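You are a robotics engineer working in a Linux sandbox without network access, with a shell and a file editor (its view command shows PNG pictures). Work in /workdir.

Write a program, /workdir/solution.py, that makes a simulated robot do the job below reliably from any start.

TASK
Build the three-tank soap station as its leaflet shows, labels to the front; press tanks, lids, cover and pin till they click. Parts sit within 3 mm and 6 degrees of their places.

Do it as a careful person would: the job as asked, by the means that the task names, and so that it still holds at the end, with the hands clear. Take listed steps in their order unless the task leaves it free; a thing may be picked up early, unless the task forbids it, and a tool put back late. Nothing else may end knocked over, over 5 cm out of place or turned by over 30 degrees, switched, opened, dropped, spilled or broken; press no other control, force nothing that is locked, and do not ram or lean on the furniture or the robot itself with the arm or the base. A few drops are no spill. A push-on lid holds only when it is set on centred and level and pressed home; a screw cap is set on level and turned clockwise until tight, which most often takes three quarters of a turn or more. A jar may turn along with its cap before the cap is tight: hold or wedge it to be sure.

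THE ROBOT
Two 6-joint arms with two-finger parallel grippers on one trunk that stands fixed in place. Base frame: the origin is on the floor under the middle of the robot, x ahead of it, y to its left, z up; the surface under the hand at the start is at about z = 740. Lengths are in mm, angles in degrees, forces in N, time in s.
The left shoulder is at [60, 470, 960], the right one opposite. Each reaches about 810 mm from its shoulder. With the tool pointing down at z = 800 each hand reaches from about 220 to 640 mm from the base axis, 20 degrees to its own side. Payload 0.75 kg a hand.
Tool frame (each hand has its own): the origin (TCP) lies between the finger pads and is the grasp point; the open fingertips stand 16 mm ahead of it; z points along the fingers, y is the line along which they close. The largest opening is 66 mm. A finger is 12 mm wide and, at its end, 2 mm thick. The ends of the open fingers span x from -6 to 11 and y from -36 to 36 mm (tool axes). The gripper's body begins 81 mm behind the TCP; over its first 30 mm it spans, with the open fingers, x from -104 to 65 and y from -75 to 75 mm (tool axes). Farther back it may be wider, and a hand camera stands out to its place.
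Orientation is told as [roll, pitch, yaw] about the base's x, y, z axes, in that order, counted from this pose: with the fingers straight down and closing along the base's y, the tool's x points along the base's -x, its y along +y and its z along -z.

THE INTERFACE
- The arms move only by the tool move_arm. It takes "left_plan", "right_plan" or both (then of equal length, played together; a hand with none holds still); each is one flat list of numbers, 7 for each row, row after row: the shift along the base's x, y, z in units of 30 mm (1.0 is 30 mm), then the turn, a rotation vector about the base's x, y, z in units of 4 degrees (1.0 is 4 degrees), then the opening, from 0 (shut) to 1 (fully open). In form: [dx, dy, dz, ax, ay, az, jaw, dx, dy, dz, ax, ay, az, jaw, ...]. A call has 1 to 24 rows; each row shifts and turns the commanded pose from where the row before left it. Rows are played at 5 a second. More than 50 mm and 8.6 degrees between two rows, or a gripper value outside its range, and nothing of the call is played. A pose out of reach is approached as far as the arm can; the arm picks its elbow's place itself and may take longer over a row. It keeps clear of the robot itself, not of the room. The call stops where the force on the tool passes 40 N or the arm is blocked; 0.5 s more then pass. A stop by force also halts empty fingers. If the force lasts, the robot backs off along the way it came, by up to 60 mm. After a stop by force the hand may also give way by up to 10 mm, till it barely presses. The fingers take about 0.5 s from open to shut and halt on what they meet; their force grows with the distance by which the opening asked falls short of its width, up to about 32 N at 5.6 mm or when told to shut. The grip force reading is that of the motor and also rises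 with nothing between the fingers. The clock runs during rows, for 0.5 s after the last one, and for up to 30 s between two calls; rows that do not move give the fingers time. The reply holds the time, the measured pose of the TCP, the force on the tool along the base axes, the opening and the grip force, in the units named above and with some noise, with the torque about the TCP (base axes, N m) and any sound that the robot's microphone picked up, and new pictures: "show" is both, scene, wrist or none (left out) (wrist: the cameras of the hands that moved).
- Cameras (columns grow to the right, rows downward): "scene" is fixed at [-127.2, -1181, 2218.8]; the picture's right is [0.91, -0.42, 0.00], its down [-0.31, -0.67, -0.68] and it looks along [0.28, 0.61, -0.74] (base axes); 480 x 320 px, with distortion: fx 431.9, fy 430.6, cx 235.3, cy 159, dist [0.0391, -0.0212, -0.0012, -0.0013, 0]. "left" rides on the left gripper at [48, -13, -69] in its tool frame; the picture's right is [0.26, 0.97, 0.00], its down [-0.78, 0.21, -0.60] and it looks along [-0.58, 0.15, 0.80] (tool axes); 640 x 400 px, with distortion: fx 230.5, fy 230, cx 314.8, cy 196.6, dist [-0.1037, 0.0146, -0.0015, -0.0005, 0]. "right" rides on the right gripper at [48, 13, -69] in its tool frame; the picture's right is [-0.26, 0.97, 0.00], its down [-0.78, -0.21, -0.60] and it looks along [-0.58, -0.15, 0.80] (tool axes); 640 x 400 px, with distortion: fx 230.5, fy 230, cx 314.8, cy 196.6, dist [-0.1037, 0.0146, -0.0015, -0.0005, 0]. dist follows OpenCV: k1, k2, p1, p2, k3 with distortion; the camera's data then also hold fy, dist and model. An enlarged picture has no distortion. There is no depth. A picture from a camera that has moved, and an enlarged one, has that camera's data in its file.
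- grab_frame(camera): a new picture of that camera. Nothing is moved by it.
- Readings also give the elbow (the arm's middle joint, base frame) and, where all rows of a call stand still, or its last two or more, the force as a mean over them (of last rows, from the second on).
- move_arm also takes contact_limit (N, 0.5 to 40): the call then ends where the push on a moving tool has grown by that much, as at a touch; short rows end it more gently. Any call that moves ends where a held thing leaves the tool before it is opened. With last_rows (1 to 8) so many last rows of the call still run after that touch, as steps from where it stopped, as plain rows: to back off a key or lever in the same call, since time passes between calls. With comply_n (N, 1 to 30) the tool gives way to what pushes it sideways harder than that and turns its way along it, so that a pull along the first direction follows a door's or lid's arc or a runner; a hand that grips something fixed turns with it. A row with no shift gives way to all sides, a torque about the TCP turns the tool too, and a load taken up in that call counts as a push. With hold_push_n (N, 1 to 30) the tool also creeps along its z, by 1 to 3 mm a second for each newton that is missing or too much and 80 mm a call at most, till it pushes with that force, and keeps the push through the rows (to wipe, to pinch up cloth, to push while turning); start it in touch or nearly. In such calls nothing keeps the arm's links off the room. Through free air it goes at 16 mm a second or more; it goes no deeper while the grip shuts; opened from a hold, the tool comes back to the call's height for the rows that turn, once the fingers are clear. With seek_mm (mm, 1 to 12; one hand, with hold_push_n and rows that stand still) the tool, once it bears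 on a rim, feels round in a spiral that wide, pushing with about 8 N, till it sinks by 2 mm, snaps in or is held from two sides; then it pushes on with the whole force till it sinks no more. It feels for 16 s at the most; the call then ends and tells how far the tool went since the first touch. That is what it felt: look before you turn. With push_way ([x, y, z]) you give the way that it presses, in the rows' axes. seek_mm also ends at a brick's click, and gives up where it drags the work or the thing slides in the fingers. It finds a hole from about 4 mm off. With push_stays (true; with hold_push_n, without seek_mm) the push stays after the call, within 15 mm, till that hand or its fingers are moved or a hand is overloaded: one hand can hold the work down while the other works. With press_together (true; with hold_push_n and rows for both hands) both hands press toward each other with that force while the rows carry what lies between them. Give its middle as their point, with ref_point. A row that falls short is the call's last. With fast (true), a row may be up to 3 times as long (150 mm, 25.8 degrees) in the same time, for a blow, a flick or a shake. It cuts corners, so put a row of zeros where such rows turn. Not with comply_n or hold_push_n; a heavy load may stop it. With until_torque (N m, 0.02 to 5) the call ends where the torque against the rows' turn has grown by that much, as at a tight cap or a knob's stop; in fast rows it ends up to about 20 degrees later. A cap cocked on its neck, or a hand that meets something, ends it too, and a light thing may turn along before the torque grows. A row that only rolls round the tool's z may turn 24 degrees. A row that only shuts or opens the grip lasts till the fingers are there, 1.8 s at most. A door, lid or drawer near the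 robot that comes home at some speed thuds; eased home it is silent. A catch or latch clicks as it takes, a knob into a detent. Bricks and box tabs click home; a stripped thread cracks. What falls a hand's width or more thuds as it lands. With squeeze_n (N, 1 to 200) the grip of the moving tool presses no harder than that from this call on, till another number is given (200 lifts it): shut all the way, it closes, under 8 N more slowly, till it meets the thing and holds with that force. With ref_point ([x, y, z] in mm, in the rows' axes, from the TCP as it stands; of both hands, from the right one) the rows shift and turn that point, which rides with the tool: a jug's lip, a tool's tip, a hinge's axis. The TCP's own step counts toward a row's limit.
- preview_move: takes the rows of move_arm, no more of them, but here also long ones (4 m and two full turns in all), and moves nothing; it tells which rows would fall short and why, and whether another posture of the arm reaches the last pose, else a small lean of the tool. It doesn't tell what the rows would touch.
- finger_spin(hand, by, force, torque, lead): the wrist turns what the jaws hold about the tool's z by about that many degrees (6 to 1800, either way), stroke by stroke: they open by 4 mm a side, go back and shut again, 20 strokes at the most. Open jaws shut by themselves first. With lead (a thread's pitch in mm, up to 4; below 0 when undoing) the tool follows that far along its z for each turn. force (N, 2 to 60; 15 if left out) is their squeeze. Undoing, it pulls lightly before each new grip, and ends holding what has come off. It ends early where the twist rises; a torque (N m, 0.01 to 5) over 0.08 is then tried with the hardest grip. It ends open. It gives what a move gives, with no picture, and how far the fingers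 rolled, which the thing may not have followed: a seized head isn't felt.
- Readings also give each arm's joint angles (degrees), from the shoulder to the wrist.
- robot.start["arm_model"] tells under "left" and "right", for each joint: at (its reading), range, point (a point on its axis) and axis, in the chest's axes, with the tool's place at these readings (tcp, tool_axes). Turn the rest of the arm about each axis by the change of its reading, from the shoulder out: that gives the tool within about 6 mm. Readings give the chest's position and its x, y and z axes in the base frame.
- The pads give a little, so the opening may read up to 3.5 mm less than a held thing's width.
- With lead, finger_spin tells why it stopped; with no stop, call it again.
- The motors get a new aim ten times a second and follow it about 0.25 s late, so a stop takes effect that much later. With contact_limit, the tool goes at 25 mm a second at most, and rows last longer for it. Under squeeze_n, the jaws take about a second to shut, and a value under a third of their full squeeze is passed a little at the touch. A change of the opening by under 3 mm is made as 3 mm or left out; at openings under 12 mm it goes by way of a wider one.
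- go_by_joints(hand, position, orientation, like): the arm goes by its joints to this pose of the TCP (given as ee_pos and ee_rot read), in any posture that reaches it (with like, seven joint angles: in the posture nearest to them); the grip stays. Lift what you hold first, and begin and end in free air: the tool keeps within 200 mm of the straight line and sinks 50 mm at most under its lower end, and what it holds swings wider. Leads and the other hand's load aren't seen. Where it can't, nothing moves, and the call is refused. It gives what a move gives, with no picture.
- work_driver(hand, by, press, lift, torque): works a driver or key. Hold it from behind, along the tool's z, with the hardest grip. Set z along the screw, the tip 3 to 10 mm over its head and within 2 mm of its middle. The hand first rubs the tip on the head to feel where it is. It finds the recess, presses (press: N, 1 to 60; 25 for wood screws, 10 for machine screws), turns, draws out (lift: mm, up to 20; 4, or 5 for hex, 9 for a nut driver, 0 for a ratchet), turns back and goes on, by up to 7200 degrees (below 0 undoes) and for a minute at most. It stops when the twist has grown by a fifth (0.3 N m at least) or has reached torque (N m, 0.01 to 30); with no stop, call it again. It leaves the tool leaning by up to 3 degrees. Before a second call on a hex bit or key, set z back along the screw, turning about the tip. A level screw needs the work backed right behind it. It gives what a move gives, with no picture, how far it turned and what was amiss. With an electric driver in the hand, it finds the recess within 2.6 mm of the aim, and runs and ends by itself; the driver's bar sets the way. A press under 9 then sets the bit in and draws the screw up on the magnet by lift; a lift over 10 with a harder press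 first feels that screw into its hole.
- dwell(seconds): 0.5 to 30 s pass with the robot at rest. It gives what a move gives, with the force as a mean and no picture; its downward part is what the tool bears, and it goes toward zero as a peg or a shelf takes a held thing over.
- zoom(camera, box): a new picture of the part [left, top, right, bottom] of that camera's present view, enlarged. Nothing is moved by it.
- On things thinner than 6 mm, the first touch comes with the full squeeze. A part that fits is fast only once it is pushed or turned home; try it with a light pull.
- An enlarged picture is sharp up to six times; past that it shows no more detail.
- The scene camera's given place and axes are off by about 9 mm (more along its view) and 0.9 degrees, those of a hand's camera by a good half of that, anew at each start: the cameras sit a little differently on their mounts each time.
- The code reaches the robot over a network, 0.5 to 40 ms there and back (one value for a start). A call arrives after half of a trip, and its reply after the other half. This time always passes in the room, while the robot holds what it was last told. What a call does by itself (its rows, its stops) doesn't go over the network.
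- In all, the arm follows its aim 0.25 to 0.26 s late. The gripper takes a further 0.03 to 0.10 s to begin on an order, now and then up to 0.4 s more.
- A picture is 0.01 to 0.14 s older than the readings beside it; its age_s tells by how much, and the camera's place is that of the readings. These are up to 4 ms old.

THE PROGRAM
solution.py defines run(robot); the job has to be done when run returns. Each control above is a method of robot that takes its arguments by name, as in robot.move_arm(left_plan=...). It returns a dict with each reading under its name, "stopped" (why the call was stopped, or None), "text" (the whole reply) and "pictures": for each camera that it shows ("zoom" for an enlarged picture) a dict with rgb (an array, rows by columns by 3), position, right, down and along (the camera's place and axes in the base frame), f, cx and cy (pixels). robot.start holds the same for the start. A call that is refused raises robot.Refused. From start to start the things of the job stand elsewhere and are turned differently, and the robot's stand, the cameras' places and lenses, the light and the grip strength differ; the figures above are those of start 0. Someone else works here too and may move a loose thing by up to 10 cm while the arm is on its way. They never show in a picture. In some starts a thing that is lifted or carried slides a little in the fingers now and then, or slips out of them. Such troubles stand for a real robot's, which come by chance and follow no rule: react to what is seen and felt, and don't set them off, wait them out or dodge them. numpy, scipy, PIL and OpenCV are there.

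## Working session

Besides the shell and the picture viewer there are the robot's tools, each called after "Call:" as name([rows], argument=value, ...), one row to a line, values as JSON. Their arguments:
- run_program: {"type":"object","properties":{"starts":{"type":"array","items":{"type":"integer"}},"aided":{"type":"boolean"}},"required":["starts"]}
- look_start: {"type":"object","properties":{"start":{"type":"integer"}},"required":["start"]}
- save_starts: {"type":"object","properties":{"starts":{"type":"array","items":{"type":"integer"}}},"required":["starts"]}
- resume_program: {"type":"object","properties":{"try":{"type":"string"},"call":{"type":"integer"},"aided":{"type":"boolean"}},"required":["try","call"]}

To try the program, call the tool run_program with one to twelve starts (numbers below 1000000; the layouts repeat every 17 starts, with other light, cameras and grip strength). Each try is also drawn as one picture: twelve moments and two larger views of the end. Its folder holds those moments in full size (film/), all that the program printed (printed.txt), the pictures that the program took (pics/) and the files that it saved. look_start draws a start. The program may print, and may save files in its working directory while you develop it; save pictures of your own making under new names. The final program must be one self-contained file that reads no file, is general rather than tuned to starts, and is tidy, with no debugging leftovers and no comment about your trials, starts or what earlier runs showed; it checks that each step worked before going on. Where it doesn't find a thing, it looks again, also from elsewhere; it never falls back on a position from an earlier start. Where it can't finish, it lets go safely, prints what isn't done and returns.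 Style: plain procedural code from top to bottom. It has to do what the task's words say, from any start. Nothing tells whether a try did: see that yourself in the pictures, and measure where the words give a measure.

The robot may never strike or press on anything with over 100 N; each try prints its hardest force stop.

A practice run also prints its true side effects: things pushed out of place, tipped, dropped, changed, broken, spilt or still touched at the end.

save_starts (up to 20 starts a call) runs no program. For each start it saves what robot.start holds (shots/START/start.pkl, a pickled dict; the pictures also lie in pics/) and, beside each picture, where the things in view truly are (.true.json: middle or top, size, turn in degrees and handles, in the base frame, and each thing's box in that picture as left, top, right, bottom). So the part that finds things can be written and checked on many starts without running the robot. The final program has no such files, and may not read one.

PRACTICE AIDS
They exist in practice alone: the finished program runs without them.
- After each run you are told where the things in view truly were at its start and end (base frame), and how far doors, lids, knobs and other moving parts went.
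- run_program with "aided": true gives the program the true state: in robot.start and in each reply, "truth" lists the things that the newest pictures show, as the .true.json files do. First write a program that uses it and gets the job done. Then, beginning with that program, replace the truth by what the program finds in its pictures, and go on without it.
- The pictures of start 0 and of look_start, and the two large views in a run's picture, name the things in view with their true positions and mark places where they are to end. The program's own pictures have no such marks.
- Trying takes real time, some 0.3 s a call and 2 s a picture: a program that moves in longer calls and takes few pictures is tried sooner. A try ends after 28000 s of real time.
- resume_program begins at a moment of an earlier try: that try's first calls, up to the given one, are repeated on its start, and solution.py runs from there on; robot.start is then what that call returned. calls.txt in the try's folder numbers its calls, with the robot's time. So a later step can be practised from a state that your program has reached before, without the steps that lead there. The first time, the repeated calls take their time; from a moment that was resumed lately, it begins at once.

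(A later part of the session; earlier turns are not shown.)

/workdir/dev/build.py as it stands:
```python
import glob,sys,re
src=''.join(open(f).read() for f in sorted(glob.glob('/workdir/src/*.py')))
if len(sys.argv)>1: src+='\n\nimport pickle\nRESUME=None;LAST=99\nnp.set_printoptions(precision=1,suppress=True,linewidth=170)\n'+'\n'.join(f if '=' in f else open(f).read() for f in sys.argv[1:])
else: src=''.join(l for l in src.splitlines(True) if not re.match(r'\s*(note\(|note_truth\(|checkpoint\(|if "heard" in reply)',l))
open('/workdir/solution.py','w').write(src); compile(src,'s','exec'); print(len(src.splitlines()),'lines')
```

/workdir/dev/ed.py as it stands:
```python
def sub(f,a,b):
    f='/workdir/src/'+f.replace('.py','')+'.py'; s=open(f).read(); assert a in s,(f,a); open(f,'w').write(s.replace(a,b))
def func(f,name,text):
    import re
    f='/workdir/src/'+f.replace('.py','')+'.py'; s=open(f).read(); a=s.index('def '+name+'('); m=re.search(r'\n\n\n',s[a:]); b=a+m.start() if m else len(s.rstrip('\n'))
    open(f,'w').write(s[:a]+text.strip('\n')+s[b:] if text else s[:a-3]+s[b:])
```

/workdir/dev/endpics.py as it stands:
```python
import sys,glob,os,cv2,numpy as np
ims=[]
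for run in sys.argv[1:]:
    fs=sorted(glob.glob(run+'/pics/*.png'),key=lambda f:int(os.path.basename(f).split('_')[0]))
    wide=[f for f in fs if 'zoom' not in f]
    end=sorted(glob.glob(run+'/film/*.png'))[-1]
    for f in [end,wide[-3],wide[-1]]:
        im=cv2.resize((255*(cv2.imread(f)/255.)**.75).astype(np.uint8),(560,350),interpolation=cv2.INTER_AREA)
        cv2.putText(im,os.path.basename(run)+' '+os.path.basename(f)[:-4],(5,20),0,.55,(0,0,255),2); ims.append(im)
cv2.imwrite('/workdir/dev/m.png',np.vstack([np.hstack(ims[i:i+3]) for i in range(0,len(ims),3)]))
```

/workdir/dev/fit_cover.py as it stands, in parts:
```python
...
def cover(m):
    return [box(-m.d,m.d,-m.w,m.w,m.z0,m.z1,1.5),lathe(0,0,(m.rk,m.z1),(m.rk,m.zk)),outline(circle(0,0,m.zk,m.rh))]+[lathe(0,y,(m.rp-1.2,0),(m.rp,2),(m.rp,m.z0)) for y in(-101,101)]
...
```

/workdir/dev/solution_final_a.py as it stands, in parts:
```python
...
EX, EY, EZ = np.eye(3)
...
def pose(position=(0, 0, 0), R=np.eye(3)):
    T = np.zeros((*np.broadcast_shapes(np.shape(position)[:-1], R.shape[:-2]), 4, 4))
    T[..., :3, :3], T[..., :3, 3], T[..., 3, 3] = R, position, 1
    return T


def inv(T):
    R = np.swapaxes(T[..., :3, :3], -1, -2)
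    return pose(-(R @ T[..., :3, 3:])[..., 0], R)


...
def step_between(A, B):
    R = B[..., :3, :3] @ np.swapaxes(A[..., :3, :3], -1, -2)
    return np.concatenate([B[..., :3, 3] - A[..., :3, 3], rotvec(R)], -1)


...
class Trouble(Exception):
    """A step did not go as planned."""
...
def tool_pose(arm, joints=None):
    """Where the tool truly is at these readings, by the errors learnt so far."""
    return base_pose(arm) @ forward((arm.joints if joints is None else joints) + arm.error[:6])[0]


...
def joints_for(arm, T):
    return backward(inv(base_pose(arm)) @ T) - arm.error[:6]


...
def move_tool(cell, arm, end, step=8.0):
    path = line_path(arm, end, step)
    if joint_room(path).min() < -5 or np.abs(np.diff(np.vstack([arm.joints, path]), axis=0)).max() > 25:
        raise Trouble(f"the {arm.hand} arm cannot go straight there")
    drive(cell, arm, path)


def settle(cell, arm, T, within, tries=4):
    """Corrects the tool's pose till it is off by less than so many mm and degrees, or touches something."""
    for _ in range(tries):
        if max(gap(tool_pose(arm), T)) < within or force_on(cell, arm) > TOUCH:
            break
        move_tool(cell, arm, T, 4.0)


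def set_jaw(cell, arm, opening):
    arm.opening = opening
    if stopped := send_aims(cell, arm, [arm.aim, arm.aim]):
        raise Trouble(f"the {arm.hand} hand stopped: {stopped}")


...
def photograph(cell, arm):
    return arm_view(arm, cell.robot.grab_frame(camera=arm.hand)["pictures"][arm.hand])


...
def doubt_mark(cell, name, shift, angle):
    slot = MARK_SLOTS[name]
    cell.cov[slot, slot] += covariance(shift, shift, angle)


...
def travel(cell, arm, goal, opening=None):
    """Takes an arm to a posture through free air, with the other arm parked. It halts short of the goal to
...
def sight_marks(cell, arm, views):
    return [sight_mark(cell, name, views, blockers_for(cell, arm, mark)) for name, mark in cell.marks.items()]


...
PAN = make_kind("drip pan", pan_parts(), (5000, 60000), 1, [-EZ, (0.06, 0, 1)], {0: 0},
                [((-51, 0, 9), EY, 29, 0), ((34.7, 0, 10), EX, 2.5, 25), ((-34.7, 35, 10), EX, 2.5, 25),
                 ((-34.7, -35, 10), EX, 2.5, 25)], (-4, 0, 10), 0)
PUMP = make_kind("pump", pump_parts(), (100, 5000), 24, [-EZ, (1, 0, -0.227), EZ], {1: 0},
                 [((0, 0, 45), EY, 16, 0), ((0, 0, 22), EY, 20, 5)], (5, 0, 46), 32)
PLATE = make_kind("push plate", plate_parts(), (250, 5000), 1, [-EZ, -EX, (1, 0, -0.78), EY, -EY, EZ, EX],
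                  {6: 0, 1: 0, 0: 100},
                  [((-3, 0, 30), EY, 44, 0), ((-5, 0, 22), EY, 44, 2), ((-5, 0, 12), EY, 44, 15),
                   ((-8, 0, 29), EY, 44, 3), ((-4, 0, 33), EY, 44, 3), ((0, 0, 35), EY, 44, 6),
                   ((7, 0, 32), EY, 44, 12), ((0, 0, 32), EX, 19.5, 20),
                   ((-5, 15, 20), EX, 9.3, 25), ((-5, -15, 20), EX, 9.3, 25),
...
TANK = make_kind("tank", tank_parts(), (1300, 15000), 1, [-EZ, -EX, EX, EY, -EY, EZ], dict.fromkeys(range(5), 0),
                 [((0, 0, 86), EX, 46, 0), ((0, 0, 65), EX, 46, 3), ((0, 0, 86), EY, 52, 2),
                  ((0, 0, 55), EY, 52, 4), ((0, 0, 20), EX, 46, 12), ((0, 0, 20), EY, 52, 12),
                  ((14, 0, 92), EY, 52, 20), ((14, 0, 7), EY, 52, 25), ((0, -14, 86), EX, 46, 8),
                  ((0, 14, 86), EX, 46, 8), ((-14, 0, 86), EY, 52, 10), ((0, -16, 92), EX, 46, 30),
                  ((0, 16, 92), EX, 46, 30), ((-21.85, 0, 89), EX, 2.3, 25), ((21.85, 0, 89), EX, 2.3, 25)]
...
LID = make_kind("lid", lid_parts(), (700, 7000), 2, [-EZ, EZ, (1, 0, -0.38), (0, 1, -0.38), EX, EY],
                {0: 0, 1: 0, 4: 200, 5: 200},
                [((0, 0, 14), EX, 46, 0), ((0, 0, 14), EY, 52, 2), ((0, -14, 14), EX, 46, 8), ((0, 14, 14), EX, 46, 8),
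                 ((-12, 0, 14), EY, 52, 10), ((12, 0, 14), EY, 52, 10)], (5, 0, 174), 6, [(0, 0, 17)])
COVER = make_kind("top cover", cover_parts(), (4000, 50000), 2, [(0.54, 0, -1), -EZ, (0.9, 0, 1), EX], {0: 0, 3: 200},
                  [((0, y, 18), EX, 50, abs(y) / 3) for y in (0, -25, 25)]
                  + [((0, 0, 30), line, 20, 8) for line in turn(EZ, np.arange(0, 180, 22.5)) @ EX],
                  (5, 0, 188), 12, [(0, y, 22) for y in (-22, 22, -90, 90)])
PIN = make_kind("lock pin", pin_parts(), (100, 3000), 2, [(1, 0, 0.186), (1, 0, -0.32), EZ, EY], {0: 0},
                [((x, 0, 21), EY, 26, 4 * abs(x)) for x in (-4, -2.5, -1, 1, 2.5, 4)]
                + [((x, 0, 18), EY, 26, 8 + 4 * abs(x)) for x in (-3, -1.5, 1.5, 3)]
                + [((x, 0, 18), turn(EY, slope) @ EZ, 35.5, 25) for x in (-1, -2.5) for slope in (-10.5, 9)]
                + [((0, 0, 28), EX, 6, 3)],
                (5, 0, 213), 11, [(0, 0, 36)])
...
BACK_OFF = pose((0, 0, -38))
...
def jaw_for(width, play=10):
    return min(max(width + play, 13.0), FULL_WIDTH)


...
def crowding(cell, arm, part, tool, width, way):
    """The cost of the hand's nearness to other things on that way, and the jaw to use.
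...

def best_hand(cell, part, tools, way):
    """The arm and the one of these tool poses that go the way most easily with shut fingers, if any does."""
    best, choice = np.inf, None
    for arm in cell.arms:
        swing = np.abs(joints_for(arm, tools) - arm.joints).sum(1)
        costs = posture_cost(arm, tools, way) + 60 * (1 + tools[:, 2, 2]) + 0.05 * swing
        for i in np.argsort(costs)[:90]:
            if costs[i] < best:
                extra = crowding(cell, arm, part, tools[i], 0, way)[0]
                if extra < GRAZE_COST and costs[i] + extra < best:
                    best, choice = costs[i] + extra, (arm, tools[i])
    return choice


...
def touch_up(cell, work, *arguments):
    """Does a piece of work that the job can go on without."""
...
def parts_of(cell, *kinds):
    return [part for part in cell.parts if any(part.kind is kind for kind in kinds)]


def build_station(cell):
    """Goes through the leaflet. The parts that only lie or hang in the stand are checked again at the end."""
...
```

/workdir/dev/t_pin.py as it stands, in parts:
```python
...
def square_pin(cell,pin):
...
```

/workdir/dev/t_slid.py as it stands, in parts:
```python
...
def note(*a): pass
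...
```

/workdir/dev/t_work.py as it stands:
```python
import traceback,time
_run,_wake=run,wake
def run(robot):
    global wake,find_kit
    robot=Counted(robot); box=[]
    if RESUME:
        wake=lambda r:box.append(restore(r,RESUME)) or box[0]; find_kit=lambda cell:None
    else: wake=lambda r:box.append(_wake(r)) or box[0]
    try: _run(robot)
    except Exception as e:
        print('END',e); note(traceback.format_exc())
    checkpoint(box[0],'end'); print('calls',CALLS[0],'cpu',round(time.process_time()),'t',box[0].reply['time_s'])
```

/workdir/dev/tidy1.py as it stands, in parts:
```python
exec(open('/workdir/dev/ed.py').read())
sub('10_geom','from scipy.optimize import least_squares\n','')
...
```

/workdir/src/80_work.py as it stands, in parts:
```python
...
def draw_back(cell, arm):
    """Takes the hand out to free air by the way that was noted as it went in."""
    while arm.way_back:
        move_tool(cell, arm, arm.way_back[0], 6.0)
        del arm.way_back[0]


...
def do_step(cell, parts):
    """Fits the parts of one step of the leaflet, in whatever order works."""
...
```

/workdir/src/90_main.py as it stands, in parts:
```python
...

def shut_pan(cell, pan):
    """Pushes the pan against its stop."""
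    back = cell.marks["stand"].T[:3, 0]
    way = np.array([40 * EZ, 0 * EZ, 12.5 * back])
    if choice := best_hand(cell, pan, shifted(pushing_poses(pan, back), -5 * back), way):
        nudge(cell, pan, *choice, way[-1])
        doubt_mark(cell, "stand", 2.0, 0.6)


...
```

```bash
cd /workdir && python3 - <<'E'
exec(open('dev/ed.py').read())
sub('70_plan','''def best_hand(cell, part, tools, way):
    """The arm and the one of these tool poses that go the way most easily with shut fingers, if any does."""''','''def best_hand(cell, part, tools, way, width=0):
    """The arm and the one of these tool poses that go the way most easily with the fingers at that width, if any."""''')
sub('70_plan','extra = crowding(cell, arm, part, tools[i], 0, way)[0]','extra = crowding(cell, arm, part, tools[i], width, way)[0]')
sub('90_main','''def shut_pan(cell, pan):''','''def square_pin(cell, pin):
    """Pinches the flag of the seated pin by its faces, which turns it in line with the cover."""
    width = PIN.grips.width.min()
    choice = best_hand(cell, pin, pin.T @ PIN.grips.T[PIN.grips.width == width], np.array([20 * EZ, 0 * EZ]), width)
    if choice is None:
        raise Trouble(f"no hand can square the {pin.name}")
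    arm, on_pin = choice[0], inv(pin.T) @ choice[1]
    travel(cell, arm, joints_for(arm, choice[1] @ BACK_OFF), jaw_for(width))
    sight_marks(cell, arm, [photograph(cell, arm)])
    tool = pin.T @ on_pin
    arm.way_back = [tool @ BACK_OFF]
    move_tool(cell, arm, tool @ pose((0, 0, -20)))
    settle(cell, arm, tool @ pose((0, 0, -20)), 1.5)
    move_tool(cell, arm, tool, 5.0)
    settle(cell, arm, tool, 1.0, 3)
    set_jaw(cell, arm, 0.0)
    note('square', arm.hand, arm.width, step_between(tool, tool_pose(arm)), tool[:3, 2])
    set_jaw(cell, arm, jaw_for(width))
    doubt_mark(cell, "stand", 0.7, 0.3)
    draw_back(cell, arm)


def shut_pan(cell, pan):''')
E
cat src/90_main.py | sed -n '/^def build_station/,/^def leave/p'; sed -n '/^def stand_parts/,/^def pump_parts/p' src/20_shapes.py
```

```text
def build_station(cell):
    """Goes through the leaflet. The parts that only lie or hang in the stand are checked again at the end."""
    for kind in (PAN, PUMP, PLATE, TANK, LID, COVER, PIN):
        do_step(cell, parts_of(cell, kind))
        if kind is LID or kind is PIN:
            touch_up(cell, restore_clicks, parts_of(cell, LID) if kind is LID else parts_of(cell, COVER, PIN))
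    touch_up(cell, shut_pan, *parts_of(cell, PAN))
    for part in parts_of(cell, PAN, PLATE):
        part.done = False
        do_step(cell, [part])


def leave(cell):
def stand_parts():
    parts = [box(-40, 40, -108, 108, 0, 10, 0.8), box(32, 40, -93, 93, 10, 20, 0.5),
             box(-32, 32, -94, 94, 62, 78), box(-18, -13, -94, 94, 78, 81.8), box(23, 28, -94, 94, 78, 81.8)]
    for side in (-1, 1):
        parts += [box(-21.5, 31.5, 94 * side, 108 * side, 10, 200, 0.3), outline(circle(5, 101 * side, 200, 4.45))]
    for y in (-60, 0, 60):
        parts += [outline(circle(5, y, 78, 10.4)), outline(rectangle(-28, -22, y - 15.6, y + 15.6, 78))]
    for y in (-90, -30, 30, 90):
        section = ((-3.4, 78), (3.4, 78), (-3.4, 90), (3.4, 90), (0, 98))
        parts.append(solid([(x, y + dy, z) for x in (-10, 20) for dy, z in section]))
    return parts


def board_parts():
    """The board round the stand's first place, with the holders that the parts come in."""
    parts = [box(-184, 133.5, -418.5, 418.5, -10, 0, 1.5), box(-168, -132, 180, 380, 0, 34, 0.5),
             box(-62, -58, 165, 395, 0, 32), lathe(-155, -125, (11.5, 0), (11.5, 14.5))]
    parts += [box(-155, -105, y - 4.5, y + 4.5, 0, 18) for y in (-340, -220)]
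    return parts + [outline(circle(-150, y, 34, 10.4)) for y in RACK_HOLES]


def walls(x, y, thickness, z0, z1):
    return [box(-x, thickness - x, -y, y, z0, z1), box(x - thickness, x, -y, y, z0, z1),
            box(-x, x, -y, thickness - y, z0, z1), box(-x, x, y - thickness, y, z0, z1)]


def pan_parts():
    rim = ((-36, 92.5), (31, 92.5), (36, 87.5))
    floor = solid([(x, y * side, z) for x, y in rim for side in (-1, 1) for z in (0, 4)])
    return [floor, box(-61.3, -36, -14.5, 14.5, 0, 16, 1.0), *walls(36, 89.3, 2.5, 4, 12)]


def pump_parts():
```

```bash
cd /workdir && python3 - <<'E'
exec(open('dev/ed.py').read())
func('90_main','build_station','''def build_station(cell):
    """Goes through the leaflet. What may still shift in the stand is set straight and checked again at the end."""
    for kind in (PAN, PUMP, PLATE, TANK, LID):
        do_step(cell, parts_of(cell, kind))
    touch_up(cell, restore_clicks, parts_of(cell, LID))
    for kind in (COVER, PIN):
        do_step(cell, parts_of(cell, kind))
    touch_up(cell, square_pin, *parts_of(cell, PIN))
    touch_up(cell, restore_clicks, parts_of(cell, COVER, PIN))
    touch_up(cell, shut_pan, *parts_of(cell, PAN))
    for part in parts_of(cell, PAN, PLATE, PIN):
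        part.done = False
        do_step(cell, [part])''')
E
for r in 038_start54 033_start36 034_start42 038_start55; do echo $r; grep CHECKPOINT runs/$r/log.txt | tail -6 | tr '\n' ';'; echo; done
python3 dev/build.py dev/dbg.py dev/t_work.py "RESUME='/workdir/runs/033_start36/ck_1054.pkl'"
```

```text
038_start54
1256 CHECKPOINT lock pin;1346 CHECKPOINT drip pan;1353 CHECKPOINT orange push plate;1356 CHECKPOINT green push plate;1360 CHECKPOINT blue push plate;1368 CHECKPOINT end;
033_start36
1054 CHECKPOINT lock pin;1111 CHECKPOINT drip pan;1116 CHECKPOINT orange push plate;1119 CHECKPOINT green push plate;1123 CHECKPOINT blue push plate;1131 CHECKPOINT end;
034_start42
921 CHECKPOINT lock pin;984 CHECKPOINT drip pan;989 CHECKPOINT orange push plate;992 CHECKPOINT green push plate;996 CHECKPOINT blue push plate;1003 CHECKPOINT end;
038_start55
1039 CHECKPOINT lock pin;1095 CHECKPOINT drip pan;1100 CHECKPOINT orange push plate;1103 CHECKPOINT green push plate;1107 CHECKPOINT blue push plate;1115 CHECKPOINT end;
2644 lines
```

Call:
resume_program(try="033_start36", call=1054, aided=true)

```text
start 36: the program ran to its end; ended at 1844 s after 88 calls; force stops 1, the hardest at 41 N; side effects: none; picture: runs/041_start36/film.png
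truly, at the start (base frame, mm): drip pan middle [559.0, 240.0, 758.0], turned -90.0 degrees; pump unit middle [345.0, 305.0, 778.0], turned -90.0 degrees; green push plate middle [433.0, 150.0, 772.0], turned -90.0 degrees; pump unit middle [395.0, 235.0, 776.0], turned 69.0 degrees; orange push plate middle [433.0, 310.0, 772.0], turned -90.0 degrees; pump unit middle [477.0, 225.0, 776.0], turned 94.0 degrees; blue push plate middle [348.0, 366.0, 768.0], turned -176.0 degrees; soap tank middle [605.0, -440.0, 773.0], turned -178.0 degrees; soap lid middle [475.0, -330.0, 758.0], turned -90.0 degrees; lotion tank middle [590.0, -240.0, 799.0], turned -90.0 degrees; lotion lid middle [527.0, -432.0, 758.0], turned -161.0 degrees; gel tank middle [590.0, -330.0, 799.0], turned -90.0 degrees; gel lid middle [324.0, -114.0, 758.0], turned 53.0 degrees; top cover middle [365.0, -330.0, 772.0], turned -90.0 degrees; lock pin middle [295.0, -302.0, 748.0], turned 33.0 degrees; tank stand middle [495.0, -50.0, 850.0], turned -90.0 degrees
truly, at the end (base frame, mm): drip pan middle [479.0, -50.0, 768.0], turned -90.0 degrees; pump unit middle [500.0, -50.0, 822.0], turned 46.0 degrees; green push plate middle [463.0, 10.0, 818.0], turned -90.0 degrees; pump unit middle [500.0, 10.0, 822.0], turned -165.0 degrees; orange push plate middle [463.0, -50.0, 818.0], turned -90.0 degrees; pump unit middle [500.0, -110.0, 822.0], turned -3.0 degrees; blue push plate middle [463.0, -111.0, 818.0], turned -90.0 degrees; soap tank middle [500.0, 10.0, 881.0], turned -90.0 degrees; soap lid middle [500.0, 10.0, 933.0], turned -90.0 degrees; lotion tank middle [500.0, -50.0, 881.0], turned -90.0 degrees; lotion lid middle [500.0, -50.0, 933.0], turned 90.0 degrees; gel tank middle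 [500.0, -110.0, 881.0], turned -90.0 degrees; gel lid middle [500.0, -110.0, 933.0], turned -90.0 degrees; top cover middle [500.0, -50.0, 956.0], turned 90.0 degrees; lock pin middle [500.0, -50.0, 981.0], turned 91.0 degrees
The soap station is built.
calls 1142 cpu 24 t 1843.5
```

```bash
cd /workdir; ls runs | tail -3; grep -v -E " lag | drive | stand | board " runs/041_start36/log.txt | cut -c1-200; python3 dev/build.py dev/dbg.py dev/t_work.py "RESUME='/workdir/runs/038_start54/ck_1256.pkl'"
```

```text
039_start63
040_start38
041_start36
1054 CHECKPOINT lock pin
1060 inspect lock pin 2 0.48 79 79 5 82
1060 plan lock pin [('right', np.float64(26.0), 130, 0)]
1065 take lock pin 0.46 153 [ 0.9 -0.6  1.6  0.  -0.  -0.1]
1065   truth lock pin [-5.8  1.4  1.4] tilt 82.3 82 yaw -0.2 off 0
1070 at grip [-0.9 -0.3 -0.1  0.2  0.3  0. ]
1071 width 25.0 26.0
1072 push 1.0 [-0.8  0.4 -1.1 -0.   0.4  0.1] [ 4.3  0.3 -3.7] 25.0
1074 load lock pin 0.41 139 [ 0.7  0.3 -0.2 -0.2  0.   0.2] 0.4 [ 1.   0.6 -0.7 -0.7  0.1  0.5] 
1074   truth lock pin [-5.9  1.4  1.2] tilt 82.3 83 yaw 0.8 off 0
1079 load lock pin 0.34 280 [ 0.2  0.1  0.7 -0.2 -0.7  0.2] 0.38 [-0.3  0.1  1.  -0.1 -3.8  0.2] 
1079   truth lock pin [ 0.4  0.2 -0.7] tilt 0.9 1 yaw -2.7 off [-7.7  2.1  0. ]
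1083 load lock pin 0.33 280 [ 0.5  0.1  0.4 -0.2 -0.2  0.3] 0.37 [ 0.5  0.2  0.4 -0.4 -1.1  0.3] 
1083   truth lock pin [ 0.4  0.6 -1.5] tilt 0.3 1 yaw -1.9 off [-7.9  2.1  0. ]
1085 above [-0.   0.1 -0.2  0.   0.1  0.1]
1086 push 1.5 [-0.2  0.1 -2.3 -0.2  0.2  0. ] [-3.  -3.4  4.6] 25.0
1087 push 2.0 [-0.5  0.1 -4.1 -0.1  0.3  0.1] [-3.6 -2.   7. ] 25.0
1088 push 5 [-0.4  0.1 -0.9  0.2  0.1 -0.2] [-1.3 -2.5  8.6] 25.0
1089 push 10 [-0.6  0.1 -0.7 -0.1  0.1 -0. ] [-2.1  0.2 17. ] 25.0
1090 HEARD ['heard: snap', 'stops so far: 1, the hardest at 41 N'] None
1090 push 15 [-0.7 -0.1  2.1  0.2 -0.1 -0. ] [-0.2 -0.6 15.7] 25.0
1099 seat lock pin 0.4 248 53 [-0.  -0.3 -0.6  0.1 -0.2  0.8] [-0.2 -0.   0.2]
1099   truth lock pin [-0.3 -0.4 -0.8] tilt 0.3 1 yaw -2.1 off [-8.5  2.3  0. ]
1107 square right 4.9 [ 0.7 -0.3 -0.4  0.1 -0.1 -0.2] [-0.   0.6 -0.8]
1117 nudged [-2.7  1.4 -0.7 -0.1  0.2 -0.2] [-7.5 -7.3  3.2]
1119 CHECKPOINT drip pan
1124 seat drip pan 0.41 1386 242 [ 1.4 -0.6 -0.4 -0.7  0.1 -0.4] [-0.5 -0.1  0.4]
1124   truth drip pan [ 0.2 -0.5  0.1] tilt 0.7 0 yaw -0.2 off [-7.1  1.9  0. ]
1124 CHECKPOINT orange push plate
1127 seat orange push plate 0.51 396 122 [ 1.6  0.4 -0.3  0.2 -3.9  0.6] [-0.5 -0.1  0.4]
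1127   truth orange push plate [-0.3  0.2 -0. ] tilt 3.9 4 yaw 0.7 off [-7.  2.  0.]
1127 CHECKPOINT green push plate
1131 seat green push plate 0.42 396 85 [ 1.6  0.2 -0.4  0.2 -3.8  0.5] [-0.4 -0.1  0.4]
1131   truth green push plate [-0.4  0.  -0. ] tilt 3.8 4 yaw 0.7 off [-6.9  2.   0. ]
1131 CHECKPOINT blue push plate
1135 seat blue push plate 0.42 396 88 [ 1.6 -0.7 -0.5  0.  -3.7  0.4] [-0.4 -0.1  0.3]
1135   truth blue push plate [-0.   0.1 -0.2] tilt 3.7 4 yaw 0.6 off [-6.9  2.1  0. ]
1135 CHECKPOINT lock pin
1139 seat lock pin 0.4 248 54 [-0.2  0.   0.   0.3 -0.5  0.1] [ 0.2  0.  -0.2]
1139   truth lock pin [-0.1 -0.  -0.5] tilt 0.5 1 yaw -0.8 off [-6.9  2.   0. ]
1142 CHECKPOINT end
2644 lines
```

```bash
cd /workdir && python3 dev/build.py && python3 dev/lint.py; cp solution.py dev/solution_final_b.py; grep -n "note(\|pickle\|open(" solution.py | head; sed -n '/^def restore_clicks/,$p' solution.py; awk 'length>120' solution.py | wc -l
```

```text
2557 lines
def restore_clicks(cell, parts):
    """Presses these parts once more as long as something that had clicked is heard to have come loose."""
    for part in parts:
        if cell.clicks < sum(other.clicked for other in cell.parts):
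            press_on(cell, part, part.kind.press[0])


def square_pin(cell, pin):
    """Pinches the flag of the seated pin by its faces, which turns it in line with the cover."""
    width = PIN.grips.width.min()
    choice = best_hand(cell, pin, pin.T @ PIN.grips.T[PIN.grips.width == width], np.array([20 * EZ, 0 * EZ]), width)
    if choice is None:
        raise Trouble(f"no hand can square the {pin.name}")
    arm, on_pin = choice[0], inv(pin.T) @ choice[1]
    travel(cell, arm, joints_for(arm, choice[1] @ BACK_OFF), jaw_for(width))
    sight_marks(cell, arm, [photograph(cell, arm)])
    tool = pin.T @ on_pin
    arm.way_back = [tool @ BACK_OFF]
    move_tool(cell, arm, tool @ pose((0, 0, -20)))
    settle(cell, arm, tool @ pose((0, 0, -20)), 1.5)
    move_tool(cell, arm, tool, 5.0)
    settle(cell, arm, tool, 1.0, 3)
    set_jaw(cell, arm, 0.0)
    set_jaw(cell, arm, jaw_for(width))
    doubt_mark(cell, "stand", 0.7, 0.3)
    draw_back(cell, arm)


def shut_pan(cell, pan):
    """Pushes the pan against its stop."""
    back = cell.marks["stand"].T[:3, 0]
    way = np.array([40 * EZ, 0 * EZ, 12.5 * back])
    if choice := best_hand(cell, pan, shifted(pushing_poses(pan, back), -5 * back), way):
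        nudge(cell, pan, *choice, way[-1])
        doubt_mark(cell, "stand", 2.0, 0.6)


def touch_up(cell, work, *arguments):
    """Does a piece of work that the job can go on without."""
    try:
        work(cell, *arguments)
    except setbacks(cell) as trouble:
        print(trouble)
        recover(cell)


def parts_of(cell, *kinds):
    return [part for part in cell.parts if any(part.kind is kind for kind in kinds)]


def build_station(cell):
    """Goes through the leaflet. What may still shift in the stand is set straight and checked again at the end."""
    for kind in (PAN, PUMP, PLATE, TANK, LID):
        do_step(cell, parts_of(cell, kind))
    touch_up(cell, restore_clicks, parts_of(cell, LID))
    for kind in (COVER, PIN):
        do_step(cell, parts_of(cell, kind))
    touch_up(cell, square_pin, *parts_of(cell, PIN))
    touch_up(cell, restore_clicks, parts_of(cell, COVER, PIN))
    touch_up(cell, shut_pan, *parts_of(cell, PAN))
    for part in parts_of(cell, PAN, PLATE, PIN):
        part.done = False
        do_step(cell, [part])


def leave(cell):
    """Puts down whatever is held and parks both arms."""
    for _ in range(4):
        try:
            recover(cell)
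            for arm in cell.arms:
                travel(cell, arm, arm.parked, FULL_WIDTH)
            return
        except setbacks(cell) as trouble:
            print(trouble)


def run(robot):
    cell = wake(robot)
    try:
        find_kit(cell)
        find_missing(cell)
        build_station(cell)
    except setbacks(cell) as trouble:
        print(trouble)
    leave(cell)
    left_over = [part.name for part in cell.parts if not part.done]
    print("Not fitted: " + ", ".join(left_over) if left_over else "The soap station is built.")
0
```

Call:
run_program(starts=[64,65,66,67,68,71], aided=false)

```text
start 64: the program ran to its end; ended at 2291 s after 1381 calls; force stops 2, the hardest at 40 N; side effects: none; picture: runs/042_start64/film.png
truly, at the start (base frame, mm): drip pan middle [508.0, 290.0, 758.0], turned -90.0 degrees; pump unit middle [295.0, 355.0, 778.0], turned -90.0 degrees; green push plate middle [460.0, 156.0, 768.0], turned -37.0 degrees; pump unit middle [332.0, 286.0, 776.0], turned 91.0 degrees; orange push plate middle [432.0, 335.0, 768.0], turned 95.0 degrees; pump unit middle [295.0, 205.0, 778.0], turned -90.0 degrees; blue push plate middle [415.0, 220.0, 768.0], turned 109.0 degrees; soap tank middle [552.0, -404.0, 773.0], turned -141.0 degrees; soap lid middle [409.0, -313.0, 758.0], turned 156.0 degrees; lotion tank middle [540.0, -190.0, 799.0], turned -90.0 degrees; lotion lid middle [462.0, -390.0, 758.0], turned 105.0 degrees; gel tank middle [540.0, -280.0, 799.0], turned -90.0 degrees; gel lid middle [433.0, -164.0, 758.0], turned -10.0 degrees; top cover middle [315.0, -280.0, 772.0], turned -90.0 degrees; lock pin middle [346.0, 180.0, 756.0], turned -46.0 degrees; tank stand middle [445.0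, 0.0, 850.0], turned -90.0 degrees
truly, at the end (base frame, mm): drip pan middle [430.0, 1.0, 768.0], turned -90.0 degrees; green push plate middle [414.0, 59.0, 818.0], turned -90.0 degrees; orange push plate middle [414.0, -1.0, 818.0], turned -90.0 degrees; blue push plate middle [413.0, -60.0, 818.0], turned -90.0 degrees; soap tank middle [451.0, 60.0, 881.0], turned -90.0 degrees; soap lid middle [451.0, 60.0, 933.0], turned 90.0 degrees; lotion tank middle [451.0, 0.0, 881.0], turned -90.0 degrees; lotion lid middle [451.0, 0.0, 933.0], turned 90.0 degrees; gel tank middle [451.0, -60.0, 881.0], turned -90.0 degrees; gel lid middle [451.0, -60.0, 933.0], turned 90.0 degrees; top cover middle [451.0, 0.0, 956.0], turned 90.0 degrees; lock pin middle [450.0, 0.0, 982.0], turned 90.0 degrees
the drip pan has been knocked
the right arm stopped: stopped in row 8 (right hand): the held thing left the tool; the commanded pose is now the measured one
the gel tank is not where it seemed to be
the left arm stopped: stopped in row 5 (left hand): the held thing left the tool; the commanded pose is now the measured one
the gel tank does not lie as it did
the right arm stopped: stopped in row 2 (right hand): the force on the tool passed its limit at 40 N (the readings are from after the stop); the commanded pose is now the measured one
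the right arm stopped: stopped in row 4 (right hand): the held thing left the tool; the commanded pose is now the measured one
the left arm stopped: stopped in row 2 (left hand): the force on the tool passed its limit at 40 N (the readings are from after the stop); the commanded pose is now the measured one
The soap station is built.

start 65: the program ran to its end; ended at 1784 s after 1102 calls; force stops 0; side effects: none; picture: runs/042_start65/film.png
truly, at the start (base frame, mm): drip pan middle [559.0, 240.0, 758.0], turned -90.0 degrees; pump unit middle [384.0, 281.0, 776.0], turned -169.0 degrees; green push plate middle [445.0, 99.0, 770.0], turned 112.0 degrees; pump unit middle [345.0, 230.0, 778.0], turned -90.0 degrees; orange push plate middle [433.0, 310.0, 772.0], turned -90.0 degrees; pump unit middle [408.0, 172.0, 776.0], turned -47.0 degrees; blue push plate middle [433.0, 230.0, 772.0], turned -90.0 degrees; soap tank middle [598.0, -463.0, 773.0], turned 71.0 degrees; soap lid middle [475.0, -330.0, 758.0], turned -90.0 degrees; lotion tank middle [590.0, -240.0, 799.0], turned -90.0 degrees; lotion lid middle [484.0, -415.0, 758.0], turned -33.0 degrees; gel tank middle [590.0, -330.0, 799.0], turned -90.0 degrees; gel lid middle [403.0, -116.0, 758.0], turned 80.0 degrees; top cover middle [365.0, -330.0, 772.0], turned -90.0 degrees; lock pin middle [357.0, 61.0, 756.0], turned 68.0 degrees; tank stand middle [495.0, -50.0, 850.0], turned -90.0 degrees
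truly, at the end (base frame, mm): drip pan middle [480.0, -49.0, 768.0], turned -90.0 degrees; green push plate middle [464.0, 11.0, 818.0], turned -90.0 degrees; orange push plate middle [464.0, -49.0, 818.0], turned -90.0 degrees; blue push plate middle [464.0, -109.0, 818.0], turned -90.0 degrees; soap tank middle [501.0, 11.0, 881.0], turned -90.0 degrees; soap lid middle [501.0, 11.0, 933.0], turned -90.0 degrees; lotion tank middle [501.0, -49.0, 881.0], turned -90.0 degrees; lotion lid middle [501.0, -49.0, 933.0], turned -90.0 degrees; gel tank middle [501.0, -109.0, 881.0], turned -90.0 degrees; gel lid middle [501.0, -109.0, 933.0], turned 90.0 degrees; top cover middle [501.0, -49.0, 956.0], turned 90.0 degrees; lock pin middle [501.0, -49.0, 981.0], turned 90.0 degrees
something has been moved
The soap station is built.

start 66: the program ran to its end; ended at 1695 s after 1133 calls; force stops 0; side effects: none; picture: runs/042_start66/film.png
truly, at the start (base frame, mm): drip pan middle [609.0, 190.0, 758.0], turned -90.0 degrees; pump unit middle [444.0, 225.0, 763.0], turned -40.0 degrees; green push plate middle [453.0, -21.0, 768.0], turned 105.0 degrees; pump unit middle [395.0, 180.0, 778.0], turned -90.0 degrees; orange push plate middle [483.0, 260.0, 772.0], turned -90.0 degrees; pump unit middle [395.0, 105.0, 778.0], turned -90.0 degrees; blue push plate middle [414.0, 339.0, 763.0], turned 122.0 degrees; soap tank middle [640.0, -470.0, 799.0], turned -90.0 degrees; soap lid middle [525.0, -380.0, 758.0], turned -90.0 degrees; lotion tank middle [640.0, -290.0, 799.0], turned -90.0 degrees; lotion lid middle [568.0, -458.0, 758.0], turned -168.0 degrees; gel tank middle [640.0, -380.0, 799.0], turned -90.0 degrees; gel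 lid middle [480.0, -247.0, 758.0], turned -2.0 degrees; top cover middle [415.0, -380.0, 772.0], turned -90.0 degrees; lock pin middle [410.0, -137.0, 756.0], turned 129.0 degrees; tank stand middle [545.0, -100.0, 850.0], turned -90.0 degrees
truly, at the end (base frame, mm): drip pan middle [529.0, -99.0, 768.0], turned -90.0 degrees; pump unit middle [550.0, -41.0, 822.0], turned -23.0 degrees; green push plate middle [513.0, -41.0, 818.0], turned -90.0 degrees; orange push plate middle [513.0, -101.0, 818.0], turned -90.0 degrees; blue push plate middle [513.0, -161.0, 818.0], turned -90.0 degrees; soap tank middle [550.0, -40.0, 881.0], turned -90.0 degrees; soap lid middle [550.0, -40.0, 933.0], turned -90.0 degrees; lotion tank middle [550.0, -100.0, 881.0], turned -90.0 degrees; lotion lid middle [550.0, -100.0, 933.0], turned -90.0 degrees; gel tank middle [550.0, -160.0, 881.0], turned -90.0 degrees; gel lid middle [550.0, -160.0, 933.0], turned 90.0 degrees; top cover middle [550.0, -100.0, 956.0], turned -90.0 degrees; lock pin middle [550.0, -100.0, 981.0], turned -90.0 degrees
the right arm stopped: stopped in row 23 (right hand): the held thing left the tool; the commanded pose is now the measured one
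The soap station is built.

start 67: the program ran to its end; ended at 1714 s after 1092 calls; force stops 1, the hardest at 40 N; side effects: none; picture: runs/042_start67/film.png
truly, at the start (base frame, mm): drip pan middle [559.0, 240.0, 758.0], turned -90.0 degrees; pump unit middle [382.0, 295.0, 776.0], turned 163.0 degrees; green push plate middle [437.0, 108.0, 771.0], turned 89.0 degrees; pump unit middle [345.0, 230.0, 778.0], turned -90.0 degrees; orange push plate middle [433.0, 310.0, 772.0], turned -90.0 degrees; pump unit middle [382.0, 362.0, 776.0], turned 16.0 degrees; blue push plate middle [678.0, 178.0, 750.0], turned -80.0 degrees; soap tank middle [590.0, -420.0, 799.0], turned -90.0 degrees; soap lid middle [475.0, -330.0, 758.0], turned -90.0 degrees; lotion tank middle [590.0, -240.0, 799.0], turned -90.0 degrees; lotion lid middle [485.0, -425.0, 758.0], turned -70.0 degrees; gel tank middle [590.0, -330.0, 799.0], turned -90.0 degrees; gel lid middle [516.0, -232.0, 758.0], turned 8.0 degrees; top cover middle [365.0, -330.0, 772.0], turned -90.0 degrees; lock pin middle [292.0, -241.0, 746.0], turned 178.0 degrees; tank stand middle [495.0, -50.0, 850.0], turned -90.0 degrees
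truly, at the end (base frame, mm): drip pan middle [480.0, -49.0, 768.0], turned -90.0 degrees; green push plate middle [463.0, 11.0, 818.0], turned -90.0 degrees; orange push plate middle [464.0, -50.0, 818.0], turned -90.0 degrees; blue push plate middle [464.0, -110.0, 818.0], turned -90.0 degrees; soap tank middle [500.0, 10.0, 881.0], turned -90.0 degrees; soap lid middle [500.0, 10.0, 933.0], turned -90.0 degrees; lotion tank middle [501.0, -50.0, 881.0], turned -90.0 degrees; lotion lid middle [501.0, -50.0, 933.0], turned 90.0 degrees; gel tank middle [501.0, -110.0, 881.0], turned -89.0 degrees; gel lid middle [501.0, -110.0, 933.0], turned -90.0 degrees; top cover middle [501.0, -50.0, 956.0], turned 90.0 degrees; lock pin middle [501.0, -50.0, 981.0], turned 90.0 degrees
something has been moved
the soap tank has been knocked
the left arm stopped: stopped in row 2 (left hand): the force on the tool passed its limit at 40 N (the readings are from after the stop); the commanded pose is now the measured one
The soap station is built.

start 68: the program ran to its end; ended at 1551 s after 1051 calls; force stops 1, the hardest at 42 N; side effects: none; picture: runs/042_start68/film.png
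truly, at the start (base frame, mm): drip pan middle [532.0, 196.0, 758.0], turned -83.0 degrees; pump unit middle [295.0, 305.0, 778.0], turned -90.0 degrees; green push plate middle [383.0, 103.0, 771.0], turned 71.0 degrees; pump unit middle [343.0, 286.0, 776.0], turned -89.0 degrees; orange push plate middle [383.0, 310.0, 772.0], turned -90.0 degrees; pump unit middle [329.0, 155.0, 776.0], turned -94.0 degrees; blue push plate middle [418.0, 220.0, 768.0], turned 157.0 degrees; soap tank middle [530.0, -469.0, 774.0], turned 152.0 degrees; soap lid middle [425.0, -330.0, 758.0], turned -90.0 degrees; lotion tank middle [540.0, -240.0, 799.0], turned -90.0 degrees; lotion lid middle [408.0, -415.0, 758.0], turned 35.0 degrees; gel tank middle [540.0, -330.0, 799.0], turned -90.0 degrees; gel lid middle [340.0, -178.0, 758.0], turned 74.0 degrees; top cover middle [315.0, -330.0, 772.0], turned -90.0 degrees; lock pin middle [399.0, -226.0, 756.0], turned 41.0 degrees; tank stand middle [445.0, -50.0, 850.0], turned -90.0 degrees
truly, at the end (base frame, mm): drip pan middle [430.0, -51.0, 768.0], turned -90.0 degrees; green push plate middle [413.0, 9.0, 818.0], turned -90.0 degrees; orange push plate middle [413.0, -50.0, 818.0], turned -90.0 degrees; blue push plate middle [413.0, -110.0, 818.0], turned -90.0 degrees; soap tank middle [450.0, 10.0, 881.0], turned -90.0 degrees; soap lid middle [450.0, 10.0, 933.0], turned -90.0 degrees; lotion tank middle [450.0, -50.0, 881.0], turned -90.0 degrees; lotion lid middle [450.0, -50.0, 933.0], turned -90.0 degrees; gel tank middle [450.0, -110.0, 881.0], turned -90.0 degrees; gel lid middle [450.0, -110.0, 933.0], turned 90.0 degrees; top cover middle [450.0, -50.0, 956.0], turned 90.0 degrees; lock pin middle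 [450.0, -50.0, 981.0], turned 90.0 degrees
the left arm stopped: stopped in row 2 (left hand): the force on the tool passed its limit at 42 N (the readings are from after the stop); the commanded pose is now the measured one
the lock pin does not find its hole
The soap station is built.

start 71: the program ran to its end; ended at 2012 s after 1269 calls; force stops 0; side effects: none; picture: runs/042_start71/film.png
truly, at the start (base frame, mm): drip pan middle [608.0, 290.0, 758.0], turned -90.0 degrees; pump unit middle [436.0, 357.0, 776.0], turned 126.0 degrees; green push plate middle [542.0, 159.0, 768.0], turned -79.0 degrees; pump unit middle [449.0, 295.0, 776.0], turned 178.0 degrees; orange push plate middle [483.0, 360.0, 772.0], turned -90.0 degrees; pump unit middle [456.0, 220.0, 763.0], turned -124.0 degrees; blue push plate middle [370.0, 403.0, 768.0], turned -148.0 degrees; soap tank middle [640.0, -370.0, 799.0], turned -90.0 degrees; soap lid middle [534.0, -271.0, 758.0], turned -40.0 degrees; lotion tank middle [628.0, -168.0, 773.0], turned 76.0 degrees; lotion lid middle [519.0, -386.0, 758.0], turned 151.0 degrees; gel tank middle [640.0, -280.0, 799.0], turned -90.0 degrees; gel lid middle [490.0, -165.0, 758.0], turned 34.0 degrees; top cover middle [415.0, -280.0, 772.0], turned -90.0 degrees; lock pin middle [440.0, 115.0, 756.0], turned 52.0 degrees; tank stand middle [545.0, 0.0, 850.0], turned -90.0 degrees
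truly, at the end (base frame, mm): drip pan middle [530.0, 0.0, 768.0], turned -90.0 degrees; green push plate middle [513.0, 61.0, 818.0], turned -90.0 degrees; orange push plate middle [513.0, 1.0, 818.0], turned -90.0 degrees; blue push plate middle [513.0, -58.0, 818.0], turned -90.0 degrees; soap tank middle [551.0, 61.0, 881.0], turned -91.0 degrees; soap lid middle [551.0, 61.0, 933.0], turned -90.0 degrees; lotion tank middle [550.0, 1.0, 881.0], turned -90.0 degrees; lotion lid middle [550.0, 1.0, 933.0], turned 90.0 degrees; gel tank middle [550.0, -59.0, 881.0], turned -90.0 degrees; gel lid middle [550.0, -59.0, 933.0], turned 90.0 degrees; top cover middle [550.0, 1.0, 956.0], turned -90.0 degrees; lock pin middle [550.0, 1.0, 981.0], turned 90.0 degrees
the lotion tank is not where it seemed to be
The soap station is built.
```

```bash
cd /workdir; cmp solution.py dev/solution_final_b.py && echo same; python3 dev/endpics.py runs/042_start64 runs/042_start65 runs/042_start66 runs/042_start67 runs/042_start68 runs/042_start71
```

```text
same
```

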